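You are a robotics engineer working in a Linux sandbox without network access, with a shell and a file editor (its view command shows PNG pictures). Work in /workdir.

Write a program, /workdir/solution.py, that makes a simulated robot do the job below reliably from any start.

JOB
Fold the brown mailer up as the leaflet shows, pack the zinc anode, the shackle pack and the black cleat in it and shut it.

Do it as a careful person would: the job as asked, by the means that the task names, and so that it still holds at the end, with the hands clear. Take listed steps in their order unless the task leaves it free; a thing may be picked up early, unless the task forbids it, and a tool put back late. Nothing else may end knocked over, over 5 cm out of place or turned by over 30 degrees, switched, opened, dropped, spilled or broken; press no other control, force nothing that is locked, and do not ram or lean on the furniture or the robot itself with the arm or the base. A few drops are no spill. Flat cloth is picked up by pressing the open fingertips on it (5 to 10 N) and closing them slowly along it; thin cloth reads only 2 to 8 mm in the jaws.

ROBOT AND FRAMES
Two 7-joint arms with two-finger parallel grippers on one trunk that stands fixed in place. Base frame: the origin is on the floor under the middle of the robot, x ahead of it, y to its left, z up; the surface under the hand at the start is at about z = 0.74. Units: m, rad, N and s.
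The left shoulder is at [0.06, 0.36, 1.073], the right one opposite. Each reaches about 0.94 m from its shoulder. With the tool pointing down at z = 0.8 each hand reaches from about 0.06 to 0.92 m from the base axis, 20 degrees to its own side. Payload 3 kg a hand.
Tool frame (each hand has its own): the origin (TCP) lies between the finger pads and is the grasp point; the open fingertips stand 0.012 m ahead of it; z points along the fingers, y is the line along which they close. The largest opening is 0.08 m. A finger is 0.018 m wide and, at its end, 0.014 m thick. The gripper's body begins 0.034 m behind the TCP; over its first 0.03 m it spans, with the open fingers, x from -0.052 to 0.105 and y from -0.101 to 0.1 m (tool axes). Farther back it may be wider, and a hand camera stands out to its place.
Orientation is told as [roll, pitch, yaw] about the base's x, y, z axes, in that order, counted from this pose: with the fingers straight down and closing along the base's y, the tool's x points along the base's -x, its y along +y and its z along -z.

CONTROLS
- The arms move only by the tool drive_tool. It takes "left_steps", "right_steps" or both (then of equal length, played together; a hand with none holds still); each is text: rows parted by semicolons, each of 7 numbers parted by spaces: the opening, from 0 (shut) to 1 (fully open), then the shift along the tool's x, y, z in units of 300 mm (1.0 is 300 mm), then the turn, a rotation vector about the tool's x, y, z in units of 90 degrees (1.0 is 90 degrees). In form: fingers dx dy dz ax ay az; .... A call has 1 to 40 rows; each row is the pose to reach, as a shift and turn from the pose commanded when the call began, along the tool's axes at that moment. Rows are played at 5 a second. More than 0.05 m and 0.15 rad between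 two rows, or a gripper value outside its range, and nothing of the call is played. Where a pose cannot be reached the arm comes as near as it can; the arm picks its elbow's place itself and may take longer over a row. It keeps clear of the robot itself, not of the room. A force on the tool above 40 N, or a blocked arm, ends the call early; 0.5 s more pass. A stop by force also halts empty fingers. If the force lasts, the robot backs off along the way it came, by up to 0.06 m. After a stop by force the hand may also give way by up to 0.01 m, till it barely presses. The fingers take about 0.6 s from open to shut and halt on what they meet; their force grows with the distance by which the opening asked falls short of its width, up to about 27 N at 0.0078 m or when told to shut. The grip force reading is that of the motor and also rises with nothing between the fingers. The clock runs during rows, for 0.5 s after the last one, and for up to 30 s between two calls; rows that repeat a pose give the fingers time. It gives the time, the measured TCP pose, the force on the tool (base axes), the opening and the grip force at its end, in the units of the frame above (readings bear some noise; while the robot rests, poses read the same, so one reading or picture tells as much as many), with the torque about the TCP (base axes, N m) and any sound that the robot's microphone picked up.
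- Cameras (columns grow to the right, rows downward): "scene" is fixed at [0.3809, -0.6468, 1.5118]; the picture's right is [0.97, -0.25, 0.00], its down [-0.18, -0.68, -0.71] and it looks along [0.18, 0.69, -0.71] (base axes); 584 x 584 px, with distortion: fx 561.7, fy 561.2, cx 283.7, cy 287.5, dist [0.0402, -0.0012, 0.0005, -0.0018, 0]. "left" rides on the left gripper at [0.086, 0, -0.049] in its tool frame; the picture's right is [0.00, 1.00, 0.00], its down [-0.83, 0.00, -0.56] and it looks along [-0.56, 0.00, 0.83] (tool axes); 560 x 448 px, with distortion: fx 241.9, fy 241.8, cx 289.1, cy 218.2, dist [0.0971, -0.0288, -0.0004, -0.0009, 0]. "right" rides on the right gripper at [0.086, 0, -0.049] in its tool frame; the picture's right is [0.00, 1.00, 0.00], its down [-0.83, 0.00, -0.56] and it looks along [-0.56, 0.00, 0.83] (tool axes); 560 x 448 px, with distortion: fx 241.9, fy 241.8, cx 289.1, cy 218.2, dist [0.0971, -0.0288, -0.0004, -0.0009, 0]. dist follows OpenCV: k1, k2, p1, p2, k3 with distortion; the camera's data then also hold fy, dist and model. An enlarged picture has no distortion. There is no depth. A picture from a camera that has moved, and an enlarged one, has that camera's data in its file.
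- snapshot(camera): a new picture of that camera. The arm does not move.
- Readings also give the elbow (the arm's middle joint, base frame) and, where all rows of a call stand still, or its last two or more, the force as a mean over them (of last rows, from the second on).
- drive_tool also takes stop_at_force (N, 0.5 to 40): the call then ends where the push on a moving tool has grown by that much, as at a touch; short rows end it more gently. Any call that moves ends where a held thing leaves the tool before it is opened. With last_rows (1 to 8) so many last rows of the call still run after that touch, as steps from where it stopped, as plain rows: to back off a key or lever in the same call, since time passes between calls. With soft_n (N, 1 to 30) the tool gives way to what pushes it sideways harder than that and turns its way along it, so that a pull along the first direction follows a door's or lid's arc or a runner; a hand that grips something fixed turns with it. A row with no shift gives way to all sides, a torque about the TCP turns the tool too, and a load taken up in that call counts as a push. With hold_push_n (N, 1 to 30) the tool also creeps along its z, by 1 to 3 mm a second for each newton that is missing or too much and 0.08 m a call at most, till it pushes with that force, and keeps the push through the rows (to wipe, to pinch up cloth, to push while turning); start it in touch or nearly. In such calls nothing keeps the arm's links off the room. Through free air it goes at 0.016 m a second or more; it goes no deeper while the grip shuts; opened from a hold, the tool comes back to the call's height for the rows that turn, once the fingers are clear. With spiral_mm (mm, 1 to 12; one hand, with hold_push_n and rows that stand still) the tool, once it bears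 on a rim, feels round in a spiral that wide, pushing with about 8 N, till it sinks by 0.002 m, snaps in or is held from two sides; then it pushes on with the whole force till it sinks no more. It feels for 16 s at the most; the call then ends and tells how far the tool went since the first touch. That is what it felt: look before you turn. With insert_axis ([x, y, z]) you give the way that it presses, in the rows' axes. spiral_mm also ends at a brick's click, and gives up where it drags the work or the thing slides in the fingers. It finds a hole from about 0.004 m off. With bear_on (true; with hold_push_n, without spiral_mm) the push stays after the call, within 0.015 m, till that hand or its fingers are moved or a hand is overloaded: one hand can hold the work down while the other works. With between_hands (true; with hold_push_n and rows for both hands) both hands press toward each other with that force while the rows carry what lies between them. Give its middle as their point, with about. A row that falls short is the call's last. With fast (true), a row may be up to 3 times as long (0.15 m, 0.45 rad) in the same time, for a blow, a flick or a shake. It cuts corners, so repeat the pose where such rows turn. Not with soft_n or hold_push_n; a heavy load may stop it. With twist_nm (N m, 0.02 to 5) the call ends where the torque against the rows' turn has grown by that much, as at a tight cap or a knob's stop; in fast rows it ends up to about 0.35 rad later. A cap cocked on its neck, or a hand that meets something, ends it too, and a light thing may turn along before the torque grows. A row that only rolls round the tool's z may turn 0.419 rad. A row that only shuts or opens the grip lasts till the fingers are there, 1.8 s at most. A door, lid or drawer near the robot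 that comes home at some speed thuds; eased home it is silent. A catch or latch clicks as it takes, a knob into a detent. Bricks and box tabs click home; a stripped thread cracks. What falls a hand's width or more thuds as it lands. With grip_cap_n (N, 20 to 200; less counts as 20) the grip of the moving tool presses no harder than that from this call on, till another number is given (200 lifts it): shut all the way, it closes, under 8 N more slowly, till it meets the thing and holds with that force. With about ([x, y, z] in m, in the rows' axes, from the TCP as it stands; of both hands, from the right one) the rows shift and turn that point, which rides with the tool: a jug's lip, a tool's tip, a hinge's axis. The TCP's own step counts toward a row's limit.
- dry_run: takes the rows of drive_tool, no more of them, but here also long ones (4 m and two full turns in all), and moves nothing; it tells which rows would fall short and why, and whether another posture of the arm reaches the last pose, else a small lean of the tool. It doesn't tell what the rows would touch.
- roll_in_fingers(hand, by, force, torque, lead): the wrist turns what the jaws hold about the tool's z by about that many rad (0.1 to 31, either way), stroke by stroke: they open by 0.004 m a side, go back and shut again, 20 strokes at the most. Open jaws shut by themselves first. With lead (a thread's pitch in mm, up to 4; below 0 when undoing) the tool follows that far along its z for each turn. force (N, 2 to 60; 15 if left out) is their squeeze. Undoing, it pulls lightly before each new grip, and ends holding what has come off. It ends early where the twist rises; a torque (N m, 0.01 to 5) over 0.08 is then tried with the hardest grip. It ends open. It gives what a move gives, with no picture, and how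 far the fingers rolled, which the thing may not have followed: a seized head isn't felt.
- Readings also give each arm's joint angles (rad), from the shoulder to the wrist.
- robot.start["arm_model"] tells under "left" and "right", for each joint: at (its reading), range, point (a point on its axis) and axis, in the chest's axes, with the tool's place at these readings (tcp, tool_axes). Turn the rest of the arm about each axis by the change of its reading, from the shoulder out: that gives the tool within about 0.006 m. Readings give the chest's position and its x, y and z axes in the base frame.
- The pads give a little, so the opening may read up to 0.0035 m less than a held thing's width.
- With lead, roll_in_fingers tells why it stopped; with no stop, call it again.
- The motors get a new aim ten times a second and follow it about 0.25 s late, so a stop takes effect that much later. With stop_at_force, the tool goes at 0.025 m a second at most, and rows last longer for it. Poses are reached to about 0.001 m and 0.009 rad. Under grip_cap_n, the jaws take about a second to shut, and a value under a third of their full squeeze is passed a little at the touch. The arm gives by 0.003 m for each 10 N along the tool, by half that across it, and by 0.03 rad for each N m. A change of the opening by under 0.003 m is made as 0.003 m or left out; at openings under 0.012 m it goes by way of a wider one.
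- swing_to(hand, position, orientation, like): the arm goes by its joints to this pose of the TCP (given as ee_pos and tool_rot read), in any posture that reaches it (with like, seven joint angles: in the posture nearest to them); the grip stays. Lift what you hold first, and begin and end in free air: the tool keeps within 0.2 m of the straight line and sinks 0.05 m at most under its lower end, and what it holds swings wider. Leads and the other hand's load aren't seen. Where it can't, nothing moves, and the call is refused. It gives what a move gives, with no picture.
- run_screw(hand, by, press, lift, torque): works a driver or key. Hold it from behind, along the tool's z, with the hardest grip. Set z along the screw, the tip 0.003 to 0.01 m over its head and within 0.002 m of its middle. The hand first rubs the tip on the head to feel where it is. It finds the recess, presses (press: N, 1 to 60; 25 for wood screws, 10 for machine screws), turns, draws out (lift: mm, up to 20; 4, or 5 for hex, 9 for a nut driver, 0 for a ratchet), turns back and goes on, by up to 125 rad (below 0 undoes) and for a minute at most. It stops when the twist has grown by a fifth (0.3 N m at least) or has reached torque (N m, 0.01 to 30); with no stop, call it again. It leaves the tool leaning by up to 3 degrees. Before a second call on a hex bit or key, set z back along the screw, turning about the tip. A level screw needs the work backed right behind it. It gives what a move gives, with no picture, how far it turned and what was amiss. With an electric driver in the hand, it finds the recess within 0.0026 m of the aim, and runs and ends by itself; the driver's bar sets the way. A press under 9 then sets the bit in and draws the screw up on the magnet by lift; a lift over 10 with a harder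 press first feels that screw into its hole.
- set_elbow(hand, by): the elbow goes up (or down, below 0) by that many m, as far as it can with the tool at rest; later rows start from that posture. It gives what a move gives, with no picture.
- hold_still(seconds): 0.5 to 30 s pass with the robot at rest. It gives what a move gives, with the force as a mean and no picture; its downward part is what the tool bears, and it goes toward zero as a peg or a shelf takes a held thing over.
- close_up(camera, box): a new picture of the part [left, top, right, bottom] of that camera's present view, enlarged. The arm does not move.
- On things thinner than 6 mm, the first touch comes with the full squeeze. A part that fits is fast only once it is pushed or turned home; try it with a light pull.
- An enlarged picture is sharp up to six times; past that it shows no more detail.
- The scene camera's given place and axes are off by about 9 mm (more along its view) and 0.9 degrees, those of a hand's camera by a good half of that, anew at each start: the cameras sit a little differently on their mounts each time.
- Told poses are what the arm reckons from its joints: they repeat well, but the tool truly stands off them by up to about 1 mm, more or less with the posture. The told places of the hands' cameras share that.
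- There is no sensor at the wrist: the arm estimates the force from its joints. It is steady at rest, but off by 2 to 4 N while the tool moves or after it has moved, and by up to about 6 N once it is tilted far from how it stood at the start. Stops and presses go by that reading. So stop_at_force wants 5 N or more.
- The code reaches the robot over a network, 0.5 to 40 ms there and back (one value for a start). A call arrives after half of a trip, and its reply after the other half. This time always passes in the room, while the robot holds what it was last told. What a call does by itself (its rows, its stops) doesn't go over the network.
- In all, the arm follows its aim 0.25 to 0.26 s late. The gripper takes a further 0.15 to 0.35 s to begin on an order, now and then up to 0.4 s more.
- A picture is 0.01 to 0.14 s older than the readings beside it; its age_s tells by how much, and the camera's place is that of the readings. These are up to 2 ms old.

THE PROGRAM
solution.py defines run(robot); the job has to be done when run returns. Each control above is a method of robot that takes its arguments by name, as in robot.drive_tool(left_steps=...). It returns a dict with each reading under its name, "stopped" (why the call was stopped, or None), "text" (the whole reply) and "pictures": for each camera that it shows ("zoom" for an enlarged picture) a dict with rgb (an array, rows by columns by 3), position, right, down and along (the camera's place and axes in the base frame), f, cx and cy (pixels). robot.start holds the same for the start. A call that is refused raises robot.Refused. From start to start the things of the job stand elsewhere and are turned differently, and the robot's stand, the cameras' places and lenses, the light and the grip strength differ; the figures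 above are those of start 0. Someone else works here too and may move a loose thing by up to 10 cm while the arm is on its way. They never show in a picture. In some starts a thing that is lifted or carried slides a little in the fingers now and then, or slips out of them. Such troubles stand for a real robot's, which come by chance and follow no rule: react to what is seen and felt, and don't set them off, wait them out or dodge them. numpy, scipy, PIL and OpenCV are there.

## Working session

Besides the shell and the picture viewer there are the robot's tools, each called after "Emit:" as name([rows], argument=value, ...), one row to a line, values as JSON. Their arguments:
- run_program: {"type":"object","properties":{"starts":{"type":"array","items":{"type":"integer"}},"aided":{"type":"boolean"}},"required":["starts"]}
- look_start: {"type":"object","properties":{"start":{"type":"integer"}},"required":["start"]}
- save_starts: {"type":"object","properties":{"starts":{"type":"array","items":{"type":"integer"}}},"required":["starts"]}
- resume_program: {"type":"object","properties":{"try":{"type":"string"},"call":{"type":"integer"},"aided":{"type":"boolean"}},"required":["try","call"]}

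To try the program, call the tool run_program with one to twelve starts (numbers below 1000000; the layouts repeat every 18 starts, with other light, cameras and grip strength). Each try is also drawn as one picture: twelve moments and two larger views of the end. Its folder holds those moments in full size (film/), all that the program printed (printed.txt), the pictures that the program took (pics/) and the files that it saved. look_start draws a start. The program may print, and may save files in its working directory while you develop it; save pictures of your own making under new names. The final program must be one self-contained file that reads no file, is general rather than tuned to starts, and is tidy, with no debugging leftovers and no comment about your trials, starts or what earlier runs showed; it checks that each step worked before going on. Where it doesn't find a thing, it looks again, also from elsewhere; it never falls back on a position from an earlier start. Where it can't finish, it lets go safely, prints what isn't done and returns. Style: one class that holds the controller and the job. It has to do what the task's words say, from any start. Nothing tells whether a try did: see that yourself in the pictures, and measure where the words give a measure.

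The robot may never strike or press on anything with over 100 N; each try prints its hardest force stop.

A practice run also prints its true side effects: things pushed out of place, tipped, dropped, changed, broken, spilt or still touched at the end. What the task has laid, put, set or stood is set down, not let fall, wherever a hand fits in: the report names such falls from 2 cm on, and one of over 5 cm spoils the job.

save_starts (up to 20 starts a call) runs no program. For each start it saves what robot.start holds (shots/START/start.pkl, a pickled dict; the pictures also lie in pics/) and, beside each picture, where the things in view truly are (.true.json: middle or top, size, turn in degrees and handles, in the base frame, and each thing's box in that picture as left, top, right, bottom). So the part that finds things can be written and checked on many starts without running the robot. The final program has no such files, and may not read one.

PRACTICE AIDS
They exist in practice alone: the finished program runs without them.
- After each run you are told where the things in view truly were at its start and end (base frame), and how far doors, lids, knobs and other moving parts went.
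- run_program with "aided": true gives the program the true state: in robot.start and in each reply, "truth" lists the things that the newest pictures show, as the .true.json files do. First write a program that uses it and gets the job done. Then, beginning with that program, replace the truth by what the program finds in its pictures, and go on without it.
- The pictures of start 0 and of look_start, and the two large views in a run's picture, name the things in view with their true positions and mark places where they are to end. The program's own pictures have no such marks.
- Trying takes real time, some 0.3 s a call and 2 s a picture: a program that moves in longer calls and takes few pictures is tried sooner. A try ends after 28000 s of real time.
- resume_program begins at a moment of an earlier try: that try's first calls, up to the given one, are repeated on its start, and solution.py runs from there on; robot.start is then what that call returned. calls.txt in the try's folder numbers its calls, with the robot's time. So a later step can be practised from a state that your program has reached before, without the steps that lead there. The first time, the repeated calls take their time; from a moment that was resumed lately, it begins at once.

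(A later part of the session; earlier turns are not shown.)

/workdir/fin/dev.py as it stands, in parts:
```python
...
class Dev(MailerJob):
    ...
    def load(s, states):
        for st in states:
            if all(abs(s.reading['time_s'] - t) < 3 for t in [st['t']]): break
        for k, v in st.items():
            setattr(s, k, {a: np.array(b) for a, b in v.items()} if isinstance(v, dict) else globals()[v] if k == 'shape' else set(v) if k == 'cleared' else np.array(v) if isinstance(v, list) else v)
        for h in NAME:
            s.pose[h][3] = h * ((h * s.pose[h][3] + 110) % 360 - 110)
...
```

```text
truly, at the end (base frame, m): brown mailer middle [0.546, 0.051, 0.741], turned -93.0 degrees; black cleat middle [0.556, 0.095, 0.751], turned -3.0 degrees; brown mailer left wall top middle [0.551, 0.141, 0.805], turned to 81.3 degrees (shut 90.0, open 0.0); glass cloth middle [0.525, -0.486, 0.757], its own corners [[0.6, -0.436, 0.743], [0.566, -0.556, 0.741], [0.592, -0.596, 0.758], [0.391, -0.426, 0.742]], 33% lying open; brown mailer left outer wall middle [0.551, 0.144, 0.773], turned to 89.6 degrees (shut 90.0, open 0.0); brown mailer left inner wall middle [0.551, 0.137, 0.775], turned to 98.0 degrees (shut 90.0, open 0.0); wing nut middle [0.565, 0.53, 0.751], turned -90.0 degrees; green fin core middle [0.474, 0.559, 0.749], turned -90.0 degrees; brown mailer lid middle [0.547, 0.051, 0.803], turned to 90.3 degrees (shut 90.0, open 0.0); brown mailer right wall top middle [0.542, -0.039, 0.805], turned to 81.4 degrees (shut 90.0, open 0.0); brown mailer tuck flap middle [0.495, 0.053, 0.774], turned to 89.3 degrees (shut 90.0, open 0.0); brown mailer front wall middle [0.492, 0.054, 0.773], turned to 89.4 degrees (shut 90.0, open 0.0); wing nut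 middle [0.625, 0.53, 0.751], turned -75.0 degrees; brown mailer right outer wall middle [0.542, -0.043, 0.773], turned to 89.6 degrees (shut 90.0, open 0.0); red pouring cup middle [0.705, 0.498, 0.77], turned -90.0 degrees; brown mailer back wall middle [0.6, 0.048, 0.773], turned to 91.0 degrees (shut 90.0, open 0.0)
truly, parts that move: brown mailer left back ear turns from 90 (shut) to 0 (open) degrees: 0 at the start, -5 to 140.9 on the way, 89.5 at the end; brown mailer left lid wing turns from 90 (shut) to 0 (open) degrees: 0 at the start, 0 to 159.6 on the way, 93.1 at the end; brown mailer left outer wall turns from 90 (shut) to 0 (open) degrees: -0 at the start, -0 to 90.4 on the way, 89.6 at the end; brown mailer left wall top turns from 90 (shut) to 0 (open) degrees: 0 at the start, 0 to 91.6 on the way, 81.3 at the end; brown mailer left inner wall turns from 90 (shut) to 0 (open) degrees: 0 at the start, 0 to 106.5 on the way, 98 at the end; brown mailer back wall turns from 90 (shut) to 0 (open) degrees: -0 at the start, -0.1 to 138 on the way, 91 at the end; brown mailer lid turns from 90 (shut) to 0 (open) degrees: -0 at the start, -0.8 to 90.3 on the way, 90.3 at the end; brown mailer right inner wall turns from 90 (shut) to 0 (open) degrees: 0 at the start, 0 to 109.4 on the way, 97.9 at the end
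The mailer is folded, packed and shut.

start 86: the program ran to its end; ended at 880 s after 410 calls; force stops 0; side effects: none; picture: runs/065_start86/film.png
truly, at the start (base frame, m): brown mailer middle [0.685, 0.112, 0.741], turned -164.0 degrees; zinc anode middle [0.766, 0.275, 0.748], turned -10.0 degrees; brown mailer inside top [0.686, 0.108, 0.743], turned -164.0 degrees; shackle pack middle [0.531, -0.236, 0.748], turned 173.0 degrees; black cleat middle [0.733, 0.417, 0.748], turned -148.0 degrees; brown mailer right lid wing middle [0.631, -0.08, 0.741], turned to 0.0 degrees (shut 90.0, open 0.0); brown mailer right back ear middle [0.599, -0.001, 0.741], turned to 0.0 degrees (shut 90.0, open 0.0); brown mailer right front ear middle [0.553, 0.161, 0.741], turned to -0.0 degrees (shut 90.0, open 0.0); brown mailer lid middle [0.732, -0.051, 0.741], turned to -0.0 degrees (shut 90.0, open 0.0); brown mailer right wall top middle [0.532, 0.068, 0.741], turned to 0.0 degrees (shut 90.0, open 0.0); brown mailer right inner wall middle [0.499, 0.058, 0.741], turned to 0.0 degrees (shut 90.0, open 0.0); brown mailer right outer wall middle [0.565, 0.077, 0.741], turned to -0.0 degrees (shut 90.0, open 0.0); brown mailer tuck flap middle [0.754, -0.128, 0.741], turned to -0.0 degrees (shut 90.0, open 0.0); brown mailer back wall middle [0.709, 0.029, 0.741], turned to -0.0 degrees (shut 90.0, open 0.0); brown mailer front wall middle [0.662, 0.194, 0.741], turned to 0.0 degrees (shut 90.0, open 0.0); green fin core middle [0.524, 0.559, 0.749], turned -90.0 degrees
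truly, at the end (base frame, m): black cleat middle [0.548, 0.09, 0.751], turned -180.0 degrees; brown mailer left wall top middle [0.544, 0.138, 0.805], turned to 81.4 degrees (shut 90.0, open 0.0); brown mailer left outer wall middle [0.544, 0.142, 0.773], turned to 89.6 degrees (shut 90.0, open 0.0); brown mailer left lid wing middle [0.545, 0.128, 0.78], turned to 94.8 degrees (shut 90.0, open 0.0); brown mailer left inner wall middle [0.544, 0.135, 0.775], turned to 97.9 degrees (shut 90.0, open 0.0); glass cloth middle [0.575, -0.486, 0.757], its own corners [[0.65, -0.436, 0.743], [0.616, -0.556, 0.741], [0.642, -0.596, 0.758], [0.441, -0.426, 0.742]], 33% lying open; brown mailer lid middle [0.544, 0.048, 0.803], turned to 90.3 degrees (shut 90.0, open 0.0); green fin core middle [0.524, 0.559, 0.749], turned -90.0 degrees; brown mailer right wall top middle [0.543, -0.042, 0.805], turned to 83.3 degrees (shut 90.0, open 0.0); brown mailer tuck flap middle [0.492, 0.048, 0.774], turned to 89.3 degrees (shut 90.0, open 0.0); brown mailer front wall middle [0.489, 0.048, 0.773], turned to 89.4 degrees (shut 90.0, open 0.0); wing nut middle [0.615, 0.53, 0.751], turned -90.0 degrees; brown mailer right outer wall middle [0.543, -0.045, 0.773], turned to 89.6 degrees (shut 90.0, open 0.0); brown mailer right inner wall middle [0.543, -0.038, 0.774], turned to 96.0 degrees (shut 90.0, open 0.0); brown mailer back wall middle [0.597, 0.048, 0.773], turned to 90.9 degrees (shut 90.0, open 0.0); wing nut middle [0.675, 0.53, 0.751], turned -75.0 degrees
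truly, parts that move: brown mailer right lid wing turns from 90 (shut) to 0 (open) degrees: 0 at the start, -0.6 to 164.1 on the way, 92.7 at the end; brown mailer right back ear turns from 90 (shut) to 0 (open) degrees: 0 at the start, -5.2 to 140.8 on the way, 89.5 at the end; brown mailer right front ear turns from 90 (shut) to 0 (open) degrees: -0 at the start, -12.8 to 149 on the way, 89.5 at the end; brown mailer lid turns from 90 (shut) to 0 (open) degrees: -0 at the start, -0.9 to 90.3 on the way, 90.3 at the end; brown mailer right wall top turns from 90 (shut) to 0 (open) degrees: 0 at the start, -0.4 to 98.3 on the way, 83.3 at the end; brown mailer right inner wall turns from 90 (shut) to 0 (open) degrees: 0 at the start, 0 to 99.6 on the way, 96 at the end; brown mailer right outer wall turns from 90 (shut) to 0 (open) degrees: -0 at the start, -1.6 to 89.7 on the way, 89.6 at the end; brown mailer tuck flap turns from 90 (shut) to 0 (open) degrees: -0 at the start, -0.6 to 115.2 on the way, 89.3 at the end
The mailer is folded, packed and shut.

start 87: the program ran to its end; ended at 846 s after 386 calls; force stops 0; side effects: none; picture: runs/065_start87/film.png
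truly, at the start (base frame, m): brown mailer middle [0.52, 0.006, 0.741], turned -91.0 degrees; zinc anode middle [0.544, 0.326, 0.748], turned 111.0 degrees; brown mailer inside top [0.524, 0.006, 0.743], turned -91.0 degrees; shackle pack middle [0.606, -0.294, 0.748], turned -60.0 degrees; black cleat middle [0.814, 0.291, 0.748], turned -176.0 degrees; brown mailer right back ear middle [0.602, -0.109, 0.741], turned to 0.0 degrees (shut 90.0, open 0.0); brown mailer right inner wall middle [0.517, -0.188, 0.741], turned to 0.0 degrees (shut 90.0, open 0.0); brown mailer right lid wing middle [0.688, -0.102, 0.741], turned to 0.0 degrees (shut 90.0, open 0.0); brown mailer right wall top middle [0.517, -0.154, 0.741], turned to 0.0 degrees (shut 90.0, open 0.0); brown mailer right outer wall middle [0.518, -0.119, 0.741], turned to -0.0 degrees (shut 90.0, open 0.0); brown mailer back wall middle [0.605, 0.005, 0.741], turned to -0.0 degrees (shut 90.0, open 0.0); brown mailer lid middle [0.689, 0.003, 0.741], turned to -0.0 degrees (shut 90.0, open 0.0); brown mailer right front ear middle [0.434, -0.106, 0.741], turned to -0.0 degrees (shut 90.0, open 0.0); brown mailer left inner wall middle [0.523, 0.2, 0.741], turned to 0.0 degrees (shut 90.0, open 0.0); brown mailer left wall top middle [0.522, 0.166, 0.741], turned to 0.0 degrees (shut 90.0, open 0.0); brown mailer tuck flap middle [0.769, 0.002, 0.741], turned to -0.0 degrees (shut 90.0, open 0.0)
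truly, at the end (base frame, m): black cleat middle [0.556, 0.056, 0.751], turned 179.0 degrees; brown mailer left wall top middle [0.549, 0.103, 0.805], turned to 80.2 degrees (shut 90.0, open 0.0); green fin core middle [0.474, 0.509, 0.749], turned -90.0 degrees; wing nut middle [0.565, 0.48, 0.751], turned -90.0 degrees; glass cloth middle [0.525, -0.536, 0.757], its own corners [[0.6, -0.486, 0.743], [0.566, -0.606, 0.741], [0.592, -0.646, 0.758], [0.391, -0.476, 0.742]], 33% lying open; brown mailer right wall top middle [0.549, -0.078, 0.805], turned to 84.1 degrees (shut 90.0, open 0.0); brown mailer left outer wall middle [0.549, 0.106, 0.773], turned to 89.6 degrees (shut 90.0, open 0.0); brown mailer left inner wall middle [0.549, 0.099, 0.775], turned to 99.0 degrees (shut 90.0, open 0.0); wing nut middle [0.625, 0.48, 0.751], turned -75.0 degrees; brown mailer right outer wall middle [0.549, -0.081, 0.773], turned to 89.6 degrees (shut 90.0, open 0.0); brown mailer right lid wing middle [0.55, -0.068, 0.78], turned to 93.2 degrees (shut 90.0, open 0.0); brown mailer right inner wall middle [0.549, -0.074, 0.774], turned to 95.2 degrees (shut 90.0, open 0.0); red pouring cup middle [0.705, 0.448, 0.77], turned -90.0 degrees; brass bush middle [0.56, 0.575, 0.749], turned -90.0 degrees; brown mailer lid middle [0.55, 0.012, 0.803], turned to 90.1 degrees (shut 90.0, open 0.0); white vent tube middle [0.705, 0.502, 0.775], turned -90.0 degrees
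truly, parts that move: brown mailer right back ear turns from 90 (shut) to 0 (open) degrees: 0 at the start, -6.2 to 141.6 on the way, 89.5 at the end; brown mailer right inner wall turns from 90 (shut) to 0 (open) degrees: 0 at the start, 0 to 98.8 on the way, 95.2 at the end; brown mailer right lid wing turns from 90 (shut) to 0 (open) degrees: 0 at the start, -0.4 to 160.1 on the way, 93.2 at the end; brown mailer right wall top turns from 90 (shut) to 0 (open) degrees: 0 at the start, -0.4 to 99.1 on the way, 84.1 at the end; brown mailer right outer wall turns from 90 (shut) to 0 (open) degrees: -0 at the start, -1.5 to 90.2 on the way, 89.6 at the end; brown mailer back wall turns from 90 (shut) to 0 (open) degrees: -0 at the start, -0 to 138.8 on the way, 91 at the end; brown mailer lid turns from 90 (shut) to 0 (open) degrees: -0 at the start, -0.9 to 90.1 on the way, 90.1 at the end; brown mailer right front ear turns from 90 (shut) to 0 (open) degrees: -0 at the start, -12.2 to 150.2 on the way, 89.5 at the end
The mailer is folded, packed and shut.

start 88: the program ran to its end; ended at 920 s after 423 calls; force stops 0; side effects: none; picture: runs/065_start88/film.png
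truly, at the start (base frame, m): brown mailer middle [0.592, -0.08, 0.741], turned 120.0 degrees; zinc anode middle [0.696, 0.234, 0.748], turned -20.0 degrees; brown mailer inside top [0.589, -0.082, 0.743], turned 120.0 degrees; shackle pack middle [0.526, -0.354, 0.748], turned -173.0 degrees; black cleat middle [0.597, 0.279, 0.748], turned 119.0 degrees; brown mailer right inner wall middle [0.496, 0.089, 0.741], turned to 0.0 degrees (shut 90.0, open 0.0); brown mailer right wall top middle [0.513, 0.059, 0.741], turned to 0.0 degrees (shut 90.0, open 0.0); brown mailer left lid wing middle [0.497, -0.255, 0.741], turned to 0.0 degrees (shut 90.0, open 0.0); brown mailer lid middle [0.445, -0.164, 0.741], turned to -0.0 degrees (shut 90.0, open 0.0); brown mailer right front ear middle [0.608, 0.061, 0.741], turned to -0.0 degrees (shut 90.0, open 0.0); brown mailer left back ear middle [0.576, -0.22, 0.741], turned to 0.0 degrees (shut 90.0, open 0.0); brown mailer back wall middle [0.518, -0.122, 0.741], turned to -0.0 degrees (shut 90.0, open 0.0); brown mailer right outer wall middle [0.53, 0.029, 0.741], turned to -0.0 degrees (shut 90.0, open 0.0); brown mailer tuck flap middle [0.375, -0.204, 0.741], turned to -0.0 degrees (shut 90.0, open 0.0); wing nut middle [0.615, 0.43, 0.751], turned -90.0 degrees; brown mailer left outer wall middle [0.654, -0.188, 0.741], turned to -0.0 degrees (shut 90.0, open 0.0)
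truly, at the end (base frame, m): black cleat middle [0.553, 0.022, 0.751], turned -179.0 degrees; green fin core middle [0.524, 0.459, 0.749], turned -90.0 degrees; brown mailer right wall top middle [0.55, -0.111, 0.805], turned to 83.2 degrees (shut 90.0, open 0.0); wing nut middle [0.615, 0.43, 0.751], turned -90.0 degrees; brown mailer right outer wall middle [0.55, -0.114, 0.773], turned to 89.6 degrees (shut 90.0, open 0.0); brown mailer right lid wing middle [0.551, -0.101, 0.78], turned to 94.0 degrees (shut 90.0, open 0.0); brown mailer left wall top middle [0.546, 0.069, 0.805], turned to 80.3 degrees (shut 90.0, open 0.0); brown mailer left outer wall middle [0.546, 0.073, 0.773], turned to 89.6 degrees (shut 90.0, open 0.0); wing nut middle [0.675, 0.43, 0.751], turned -75.0 degrees; brown mailer left inner wall middle [0.546, 0.066, 0.775], turned to 99.0 degrees (shut 90.0, open 0.0); brass bush middle [0.61, 0.525, 0.749], turned -90.0 degrees; glass cloth middle [0.575, -0.586, 0.757], its own corners [[0.65, -0.536, 0.743], [0.616, -0.656, 0.741], [0.642, -0.696, 0.758], [0.441, -0.526, 0.742]], 33% lying open; brown mailer lid middle [0.548, -0.021, 0.803], turned to 90.1 degrees (shut 90.0, open 0.0); brown mailer tuck flap middle [0.497, -0.022, 0.774], turned to 89.5 degrees (shut 90.0, open 0.0); brown mailer front wall middle [0.494, -0.022, 0.773], turned to 89.3 degrees (shut 90.0, open 0.0); brass bush middle [0.665, 0.525, 0.749], turned -90.0 degrees
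truly, parts that move: brown mailer right inner wall turns from 90 (shut) to 0 (open) degrees: 0 at the start, -0.5 to 99 on the way, 96.1 at the end; brown mailer right wall top turns from 90 (shut) to 0 (open) degrees: 0 at the start, -0.5 to 99.1 on the way, 83.2 at the end; brown mailer left lid wing turns from 90 (shut) to 0 (open) degrees: 0 at the start, 0 to 161.4 on the way, 93.8 at the end; brown mailer lid turns from 90 (shut) to 0 (open) degrees: -0 at the start, -1.3 to 90.1 on the way, 90.1 at the end; brown mailer right front ear turns from 90 (shut) to 0 (open) degrees: -0 at the start, -11.4 to 150.5 on the way, 89.5 at the end; brown mailer left back ear turns from 90 (shut) to 0 (open) degrees: 0 at the start, -5.8 to 142.2 on the way, 89.5 at the end; brown mailer back wall turns from 90 (shut) to 0 (open) degrees: -0 at the start, -0.1 to 138.6 on the way, 91 at the end; brown mailer right outer wall turns from 90 (shut) to 0 (open) degrees: -0 at the start, -1.6 to 90.3 on the way, 89.6 at the end
The mailer is folded, packed and shut.

start 89: the program ran to its end; ended at 948 s after 444 calls; force stops 0; side effects: none; picture: runs/065_start89/film.png
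truly, at the start (base frame, m): brown mailer middle [0.481, -0.01, 0.741], turned 155.0 degrees; zinc anode middle [0.549, 0.231, 0.748], turned 95.0 degrees; brown mailer inside top [0.479, -0.013, 0.743], turned 155.0 degrees; shackle pack middle [0.579, -0.315, 0.748], turned -164.0 degrees; black cleat middle [0.744, 0.142, 0.748], turned 168.0 degrees; brown mailer right front ear middle [0.415, 0.115, 0.741], turned to -0.0 degrees (shut 90.0, open 0.0); brown mailer front wall middle [0.518, 0.067, 0.741], turned to 0.0 degrees (shut 90.0, open 0.0); brown mailer left lid wing middle [0.503, -0.208, 0.741], turned to 0.0 degrees (shut 90.0, open 0.0); brown mailer left back ear middle [0.548, -0.134, 0.741], turned to 0.0 degrees (shut 90.0, open 0.0); brown mailer right outer wall middle [0.368, 0.044, 0.741], turned to -0.0 degrees (shut 90.0, open 0.0); brown mailer left front ear middle [0.62, 0.017, 0.741], turned to -0.0 degrees (shut 90.0, open 0.0); red pouring cup middle [0.655, 0.398, 0.77], turned -90.0 degrees; wing nut middle [0.515, 0.43, 0.751], turned -90.0 degrees; brown mailer right wall top middle [0.337, 0.059, 0.741], turned to -0.0 degrees (shut 90.0, open 0.0); brown mailer left inner wall middle [0.656, -0.093, 0.741], turned to 0.0 degrees (shut 90.0, open 0.0); wing nut middle [0.575, 0.43, 0.751], turned -75.0 degrees
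truly, at the end (base frame, m): black cleat middle [0.555, 0.02, 0.751], turned 178.0 degrees; wing nut middle [0.515, 0.43, 0.751], turned -90.0 degrees; green fin core middle [0.424, 0.459, 0.749], turned -90.0 degrees; brown mailer right wall top middle [0.542, -0.112, 0.805], turned to 81.5 degrees (shut 90.0, open 0.0); wing nut middle [0.575, 0.43, 0.751], turned -75.0 degrees; red pouring cup middle [0.655, 0.398, 0.77], turned -90.0 degrees; brown mailer right outer wall middle [0.542, -0.115, 0.773], turned to 89.6 degrees (shut 90.0, open 0.0); brass bush middle [0.51, 0.525, 0.749], turned -90.0 degrees; brown mailer right lid wing middle [0.543, -0.103, 0.78], turned to 92.8 degrees (shut 90.0, open 0.0); white vent tube middle [0.655, 0.452, 0.775], turned -90.0 degrees; brown mailer left wall top middle [0.548, 0.068, 0.805], turned to 80.8 degrees (shut 90.0, open 0.0); brass bush middle [0.565, 0.525, 0.749], turned -90.0 degrees; glass cloth middle [0.475, -0.586, 0.757], its own corners [[0.55, -0.536, 0.743], [0.516, -0.656, 0.741], [0.542, -0.696, 0.758], [0.341, -0.526, 0.742]], 33% lying open; brown mailer left outer wall middle [0.548, 0.071, 0.773], turned to 89.6 degrees (shut 90.0, open 0.0); drilled block middle [0.655, 0.47, 0.749], turned -90.0 degrees; steel dowel middle [0.655, 0.5, 0.764], turned -90.0 degrees
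truly, parts that move: brown mailer right front ear turns from 90 (shut) to 0 (open) degrees: -0 at the start, -13.8 to 150.5 on the way, 89.5 at the end; brown mailer front wall turns from 90 (shut) to 0 (open) degrees: 0 at the start, -0.1 to 141.6 on the way, 89.3 at the end; brown mailer left lid wing turns from 90 (shut) to 0 (open) degrees: 0 at the start, 0 to 165.9 on the way, 94.3 at the end; brown mailer left back ear turns from 90 (shut) to 0 (open) degrees: 0 at the start, -4.8 to 139.6 on the way, 89.5 at the end; brown mailer right outer wall turns from 90 (shut) to 0 (open) degrees: -0 at the start, -2 to 90.3 on the way, 89.6 at the end; brown mailer left front ear turns from 90 (shut) to 0 (open) degrees: -0 at the start, -13.8 to 148.5 on the way, 89.5 at the end; brown mailer right wall top turns from 90 (shut) to 0 (open) degrees: -0 at the start, -0.3 to 99 on the way, 81.5 at the end; brown mailer left inner wall turns from 90 (shut) to 0 (open) degrees: 0 at the start, 0 to 109.7 on the way, 98.5 at the end
The mailer is folded, packed and shut.

start 90: the program ran to its end; ended at 910 s after 411 calls; force stops 0; side effects: none; picture: runs/065_start90/film.png
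truly, at the start (base frame, m): brown mailer middle [0.576, 0.077, 0.741], turned -167.0 degrees; zinc anode middle [0.785, 0.219, 0.748], turned -169.0 degrees; brown mailer inside top [0.577, 0.073, 0.743], turned -167.0 degrees; shackle pack middle [0.643, -0.305, 0.748], turned 30.0 degrees; black cleat middle [0.457, 0.272, 0.748], turned -100.0 degrees; brown mailer tuck flap middle [0.633, -0.166, 0.741], turned to -0.0 degrees (shut 90.0, open 0.0); brown mailer lid middle [0.615, -0.088, 0.741], turned to -0.0 degrees (shut 90.0, open 0.0); brown mailer right lid wing middle [0.513, -0.113, 0.741], turned to 0.0 degrees (shut 90.0, open 0.0); brown mailer back wall middle [0.596, -0.007, 0.741], turned to -0.0 degrees (shut 90.0, open 0.0); brown mailer right back ear middle [0.485, -0.031, 0.741], turned to 0.0 degrees (shut 90.0, open 0.0); brown mailer left lid wing middle [0.717, -0.064, 0.741], turned to 0.0 degrees (shut 90.0, open 0.0); brown mailer right front ear middle [0.446, 0.132, 0.741], turned to -0.0 degrees (shut 90.0, open 0.0); brown mailer front wall middle [0.556, 0.16, 0.741], turned to 0.0 degrees (shut 90.0, open 0.0); brown mailer left back ear middle [0.706, 0.021, 0.741], turned to 0.0 degrees (shut 90.0, open 0.0); brown mailer right outer wall middle [0.454, 0.048, 0.741], turned to -0.0 degrees (shut 90.0, open 0.0); brown mailer right wall top middle [0.42, 0.04, 0.741], turned to -0.0 degrees (shut 90.0, open 0.0)
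truly, at the end (base frame, m): black cleat middle [0.553, 0.02, 0.751], turned -2.0 degrees; green fin core middle [0.474, 0.459, 0.749], turned -90.0 degrees; wing nut middle [0.565, 0.43, 0.751], turned -90.0 degrees; brown mailer right wall top middle [0.544, -0.112, 0.805], turned to 83.1 degrees (shut 90.0, open 0.0); brown mailer right outer wall middle [0.544, -0.115, 0.773], turned to 89.6 degrees (shut 90.0, open 0.0); wing nut middle [0.625, 0.43, 0.751], turned -75.0 degrees; brown mailer left wall top middle [0.549, 0.069, 0.805], turned to 81.0 degrees (shut 90.0, open 0.0); brass bush middle [0.56, 0.525, 0.749], turned -90.0 degrees; red pouring cup middle [0.705, 0.398, 0.77], turned -90.0 degrees; glass cloth middle [0.525, -0.586, 0.757], its own corners [[0.6, -0.536, 0.743], [0.566, -0.656, 0.741], [0.592, -0.696, 0.758], [0.391, -0.526, 0.742]], 33% lying open; brown mailer left inner wall middle [0.549, 0.065, 0.775], turned to 98.2 degrees (shut 90.0, open 0.0); brass bush middle [0.615, 0.525, 0.749], turned -90.0 degrees; white vent tube middle [0.705, 0.452, 0.775], turned -90.0 degrees; brown mailer lid middle [0.547, -0.021, 0.803], turned to 90.4 degrees (shut 90.0, open 0.0); brown mailer tuck flap middle [0.495, -0.02, 0.774], turned to 89.2 degrees (shut 90.0, open 0.0); brown mailer front wall middle [0.492, -0.02, 0.773], turned to 89.4 degrees (shut 90.0, open 0.0)
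truly, parts that move: brown mailer tuck flap turns from 90 (shut) to 0 (open) degrees: -0 at the start, -1.2 to 117 on the way, 89.2 at the end; brown mailer lid turns from 90 (shut) to 0 (open) degrees: -0 at the start, -1.1 to 90.4 on the way, 90.4 at the end; brown mailer right lid wing turns from 90 (shut) to 0 (open) degrees: 0 at the start, -0.5 to 160.3 on the way, 93.5 at the end; brown mailer back wall turns from 90 (shut) to 0 (open) degrees: -0 at the start, -0 to 138.1 on the way, 91 at the end; brown mailer right back ear turns from 90 (shut) to 0 (open) degrees: 0 at the start, -5.1 to 138 on the way, 89.5 at the end; brown mailer left lid wing turns from 90 (shut) to 0 (open) degrees: 0 at the start, 0 to 162.6 on the way, 94.6 at the end; brown mailer right front ear turns from 90 (shut) to 0 (open) degrees: -0 at the start, -12.3 to 148.9 on the way, 89.5 at the end; brown mailer front wall turns from 90 (shut) to 0 (open) degrees: 0 at the start, -0.1 to 140.9 on the way, 89.4 at the end
The mailer is folded, packed and shut.

start 91: the program ran to its end; ended at 934 s after 433 calls; force stops 0; side effects: none; picture: runs/065_start91/film.png
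truly, at the start (base frame, m): brown mailer middle [0.666, -0.016, 0.741], turned 145.0 degrees; zinc anode middle [0.575, 0.281, 0.748], turned -118.0 degrees; brown mailer inside top [0.664, -0.019, 0.743], turned 145.0 degrees; shackle pack middle [0.653, -0.292, 0.748], turned -103.0 degrees; black cleat middle [0.752, 0.227, 0.748], turned -107.0 degrees; brown mailer tuck flap middle [0.522, -0.22, 0.741], turned to -0.0 degrees (shut 90.0, open 0.0); brown mailer left lid wing middle [0.654, -0.215, 0.741], turned to 0.0 degrees (shut 90.0, open 0.0); brown mailer lid middle [0.568, -0.154, 0.741], turned to -0.0 degrees (shut 90.0, open 0.0); brown mailer left back ear middle [0.71, -0.15, 0.741], turned to 0.0 degrees (shut 90.0, open 0.0); brown mailer back wall middle [0.616, -0.086, 0.741], turned to -0.0 degrees (shut 90.0, open 0.0); green fin core middle [0.524, 0.459, 0.749], turned -90.0 degrees; brown mailer right lid wing middle [0.482, -0.093, 0.741], turned to 0.0 degrees (shut 90.0, open 0.0); wing nut middle [0.615, 0.43, 0.751], turned -90.0 degrees; brown mailer right inner wall middle [0.508, 0.096, 0.741], turned to 0.0 degrees (shut 90.0, open 0.0); brown mailer right front ear middle [0.622, 0.118, 0.741], turned to -0.0 degrees (shut 90.0, open 0.0); brown mailer right wall top middle [0.536, 0.077, 0.741], turned to 0.0 degrees (shut 90.0, open 0.0)
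truly, at the end (base frame, m): black cleat middle [0.552, 0.023, 0.751], turned -1.0 degrees; green fin core middle [0.524, 0.459, 0.749], turned -90.0 degrees; brown mailer right wall top middle [0.543, -0.11, 0.805], turned to 80.9 degrees (shut 90.0, open 0.0); wing nut middle [0.615, 0.43, 0.751], turned -90.0 degrees; brown mailer right outer wall middle [0.543, -0.113, 0.773], turned to 89.6 degrees (shut 90.0, open 0.0); brown mailer right lid wing middle [0.544, -0.1, 0.78], turned to 93.2 degrees (shut 90.0, open 0.0); brown mailer left wall top middle [0.547, 0.07, 0.805], turned to 82.1 degrees (shut 90.0, open 0.0); wing nut middle [0.675, 0.43, 0.751], turned -75.0 degrees; brown mailer left inner wall middle [0.547, 0.067, 0.774], turned to 97.2 degrees (shut 90.0, open 0.0); brass bush middle [0.61, 0.525, 0.749], turned -90.0 degrees; glass cloth middle [0.575, -0.586, 0.757], its own corners [[0.65, -0.536, 0.743], [0.616, -0.656, 0.741], [0.642, -0.696, 0.758], [0.441, -0.526, 0.742]], 33% lying open; brown mailer lid middle [0.545, -0.02, 0.803], turned to 90.1 degrees (shut 90.0, open 0.0); brown mailer tuck flap middle [0.493, -0.019, 0.774], turned to 89.5 degrees (shut 90.0, open 0.0); brown mailer front wall middle [0.49, -0.019, 0.773], turned to 89.3 degrees (shut 90.0, open 0.0); brass bush middle [0.665, 0.525, 0.749], turned -90.0 degrees; red pouring cup middle [0.755, 0.398, 0.77], turned -90.0 degrees
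truly, parts that move: brown mailer tuck flap turns from 90 (shut) to 0 (open) degrees: -0 at the start, -1.4 to 114.3 on the way, 89.5 at the end; brown mailer left lid wing turns from 90 (shut) to 0 (open) degrees: 0 at the start, 0 to 161.9 on the way, 94.3 at the end; brown mailer lid turns from 90 (shut) to 0 (open) degrees: -0 at the start, -0.6 to 90.1 on the way, 90.1 at the end; brown mailer left back ear turns from 90 (shut) to 0 (open) degrees: 0 at the start, -6.4 to 139.9 on the way, 89.5 at the end; brown mailer back wall turns from 90 (shut) to 0 (open) degrees: -0 at the start, -0 to 138.9 on the way, 91.1 at the end; brown mailer right lid wing turns from 90 (shut) to 0 (open) degrees: 0 at the start, -0.5 to 160.5 on the way, 93.2 at the end; brown mailer right inner wall turns from 90 (shut) to 0 (open) degrees: 0 at the start, 0 to 109.3 on the way, 98.4 at the end; brown mailer right front ear turns from 90 (shut) to 0 (open) degrees: -0 at the start, -12.6 to 149.3 on the way, 89.5 at the end
The mailer is folded, packed and shut.
```

```bash
cd /workdir; ls runs/065_start80 runs/065_start80/film; ls runs/065_start80/pics/*.png | tail -14 | xargs -n1 basename | tr '\n' ' '; cat > tools/sheet.py <<'E'
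"""sheet.py RUN OUT : for each start, the last look into the packed box, the aslant view and the last view of the shut box."""
import sys,glob,os,json,re
import numpy as np
from PIL import Image, ImageDraw
runs=sorted(glob.glob(f'/workdir/runs/{sys.argv[1]}_start*'),key=lambda r:int(r.split('start')[1]))
W=230
sheet=Image.new('RGB',(W*6,W*((len(runs)+1)//2)))
for k,r in enumerate(runs):
    pics=sorted(glob.glob(r+'/pics/*.png'))
    def crop(p,half=0.125,z=0.78):
        c=json.load(open(p[:-3]+'json')); im=Image.open(p).convert('RGB')
        pos=np.array(c['position']); A=np.array([c['right'],c['down'],c['along']])
        t=np.array([0.545,yb,z]); l=A@(t-pos); u,v=c['cx']+c['f']*l[0]/l[2],c['cy']+c['f']*l[1]/l[2]; h=c['f']*half/l[2]
        return im.crop((int(u-h),int(v-h),int(u+h),int(v+h))).resize((W,W),Image.LANCZOS)
    yb=json.load(open(pics[-1][:-3]+'json'))['position'][1]
    for i,p in enumerate((pics[-5],pics[-2],pics[-1])):
        im=crop(p); ImageDraw.Draw(im).text((3,3),r.split('_')[-1]+' '+os.path.basename(p),fill=(255,255,0))
        sheet.paste(im,(W*(3*(k%2)+i),W*(k//2)))
sheet.save(sys.argv[2])
E
python3 tools/sheet.py 065 view/sheet065.png
```

```text
runs/065_start80:
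calls.txt
film
film.png
pics
printed.txt
solution.py

runs/065_start80/film:
00_0s.png
01_37s.png
02_61s.png
03_104s.png
04_154s.png
05_204s.png
06_291s.png
07_366s.png
08_511s.png
09_710s.png
10_788s.png
11_905s.png
321_right.png 325_left.png 328_left.png 340_right.png 344_right.png 347_right.png 359_right.png 363_left.png 366_left.png 377_right.png 396_right.png 415_right.png 452_right.png 455_right.png 
```

View /workdir/view/sheet065.png

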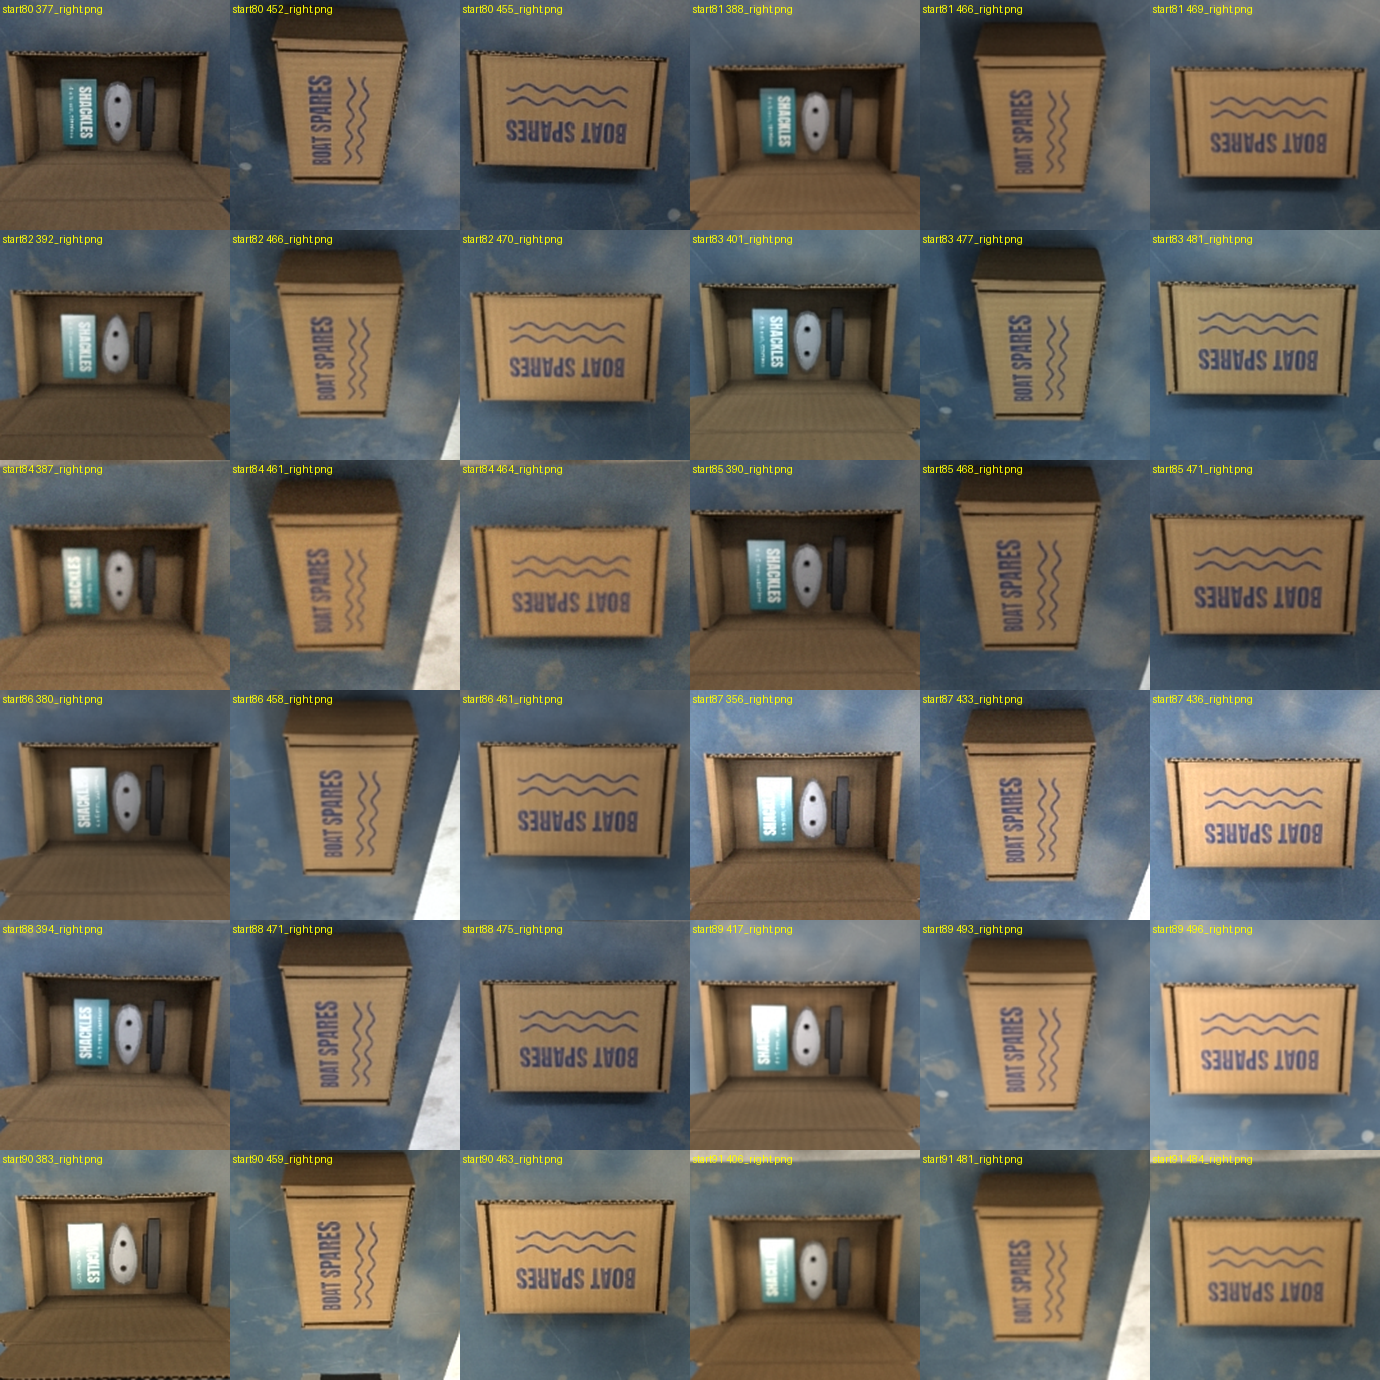

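View /workdir/runs/065_start91/film.png

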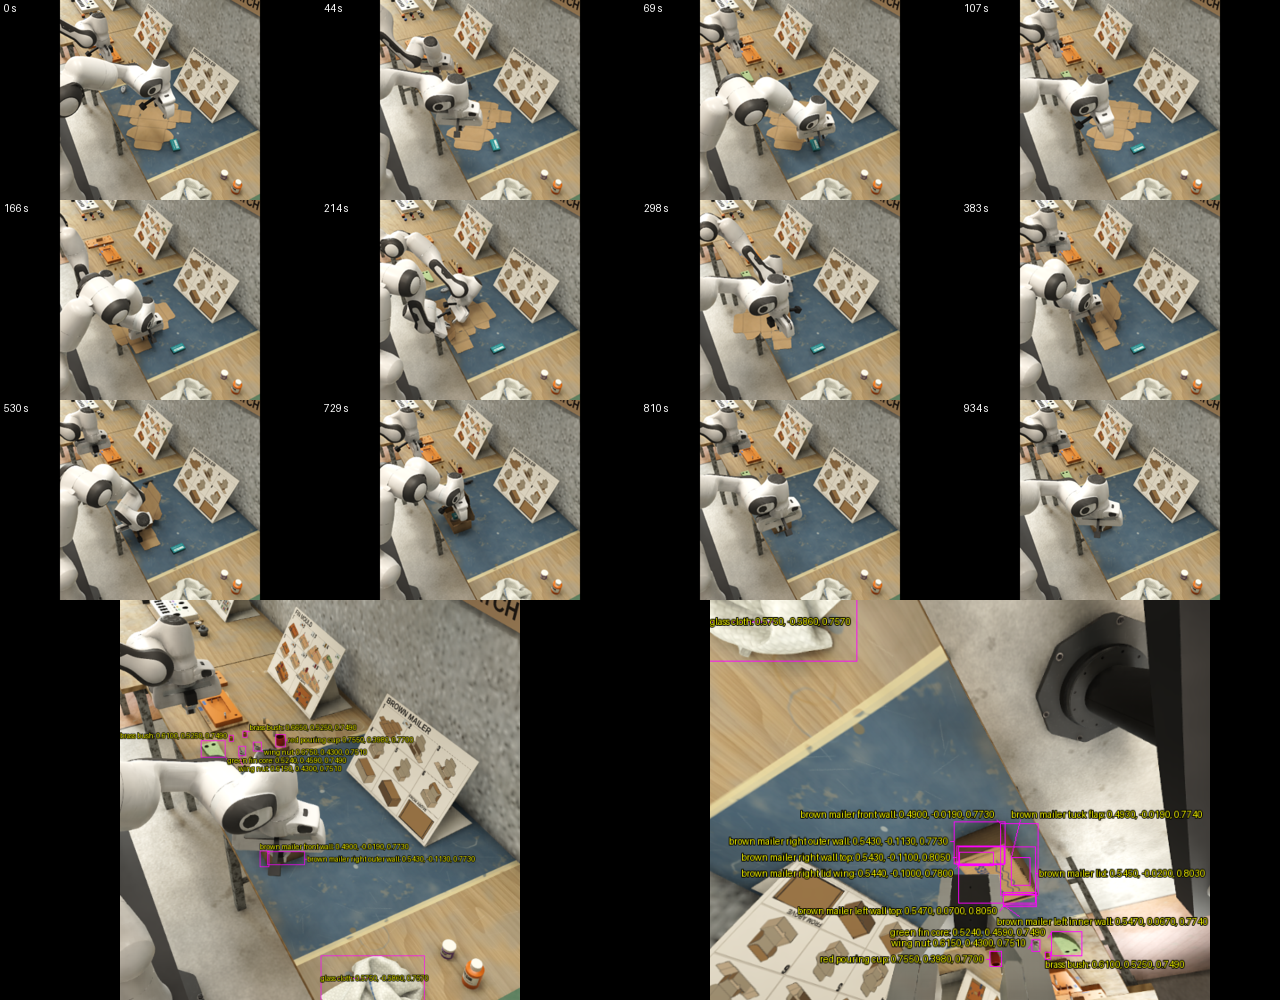

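```bash
cd /workdir; sed -n '1,4p;100,103p' runs/065_start91/calls.txt | cut -c1-260; for r in runs/065_start*; do echo "$r pics $(ls $r/pics/*.png | wc -l) $(grep -ciE 'left the tool|thud|slip' $r/calls.txt) $(cat $r/printed.txt)"; done; cmp solution.py /tmp/final_v2.py && echo same
```

```text
1 2.2 s drive_tool
2 4.2 s swing_to
3 6.4 s drive_tool
4 6.4 s snapshot
100 217.3 s drive_tool
101 220.2 s drive_tool
102 223.0 s drive_tool
103 226.4 s drive_tool
runs/065_start80 pics 40 0 The mailer is folded, packed and shut.
runs/065_start81 pics 44 0 The mailer is folded, packed and shut.
runs/065_start82 pics 46 0 The mailer is folded, packed and shut.
runs/065_start83 pics 47 0 The mailer is folded, packed and shut.
runs/065_start84 pics 44 0 The mailer is folded, packed and shut.
runs/065_start85 pics 42 0 The mailer is folded, packed and shut.
runs/065_start86 pics 45 0 The mailer is folded, packed and shut.
runs/065_start87 pics 39 0 The mailer is folded, packed and shut.
runs/065_start88 pics 44 0 The mailer is folded, packed and shut.
runs/065_start89 pics 48 0 The mailer is folded, packed and shut.
runs/065_start90 pics 43 0 The mailer is folded, packed and shut.
runs/065_start91 pics 44 0 The mailer is folded, packed and shut.
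same
```

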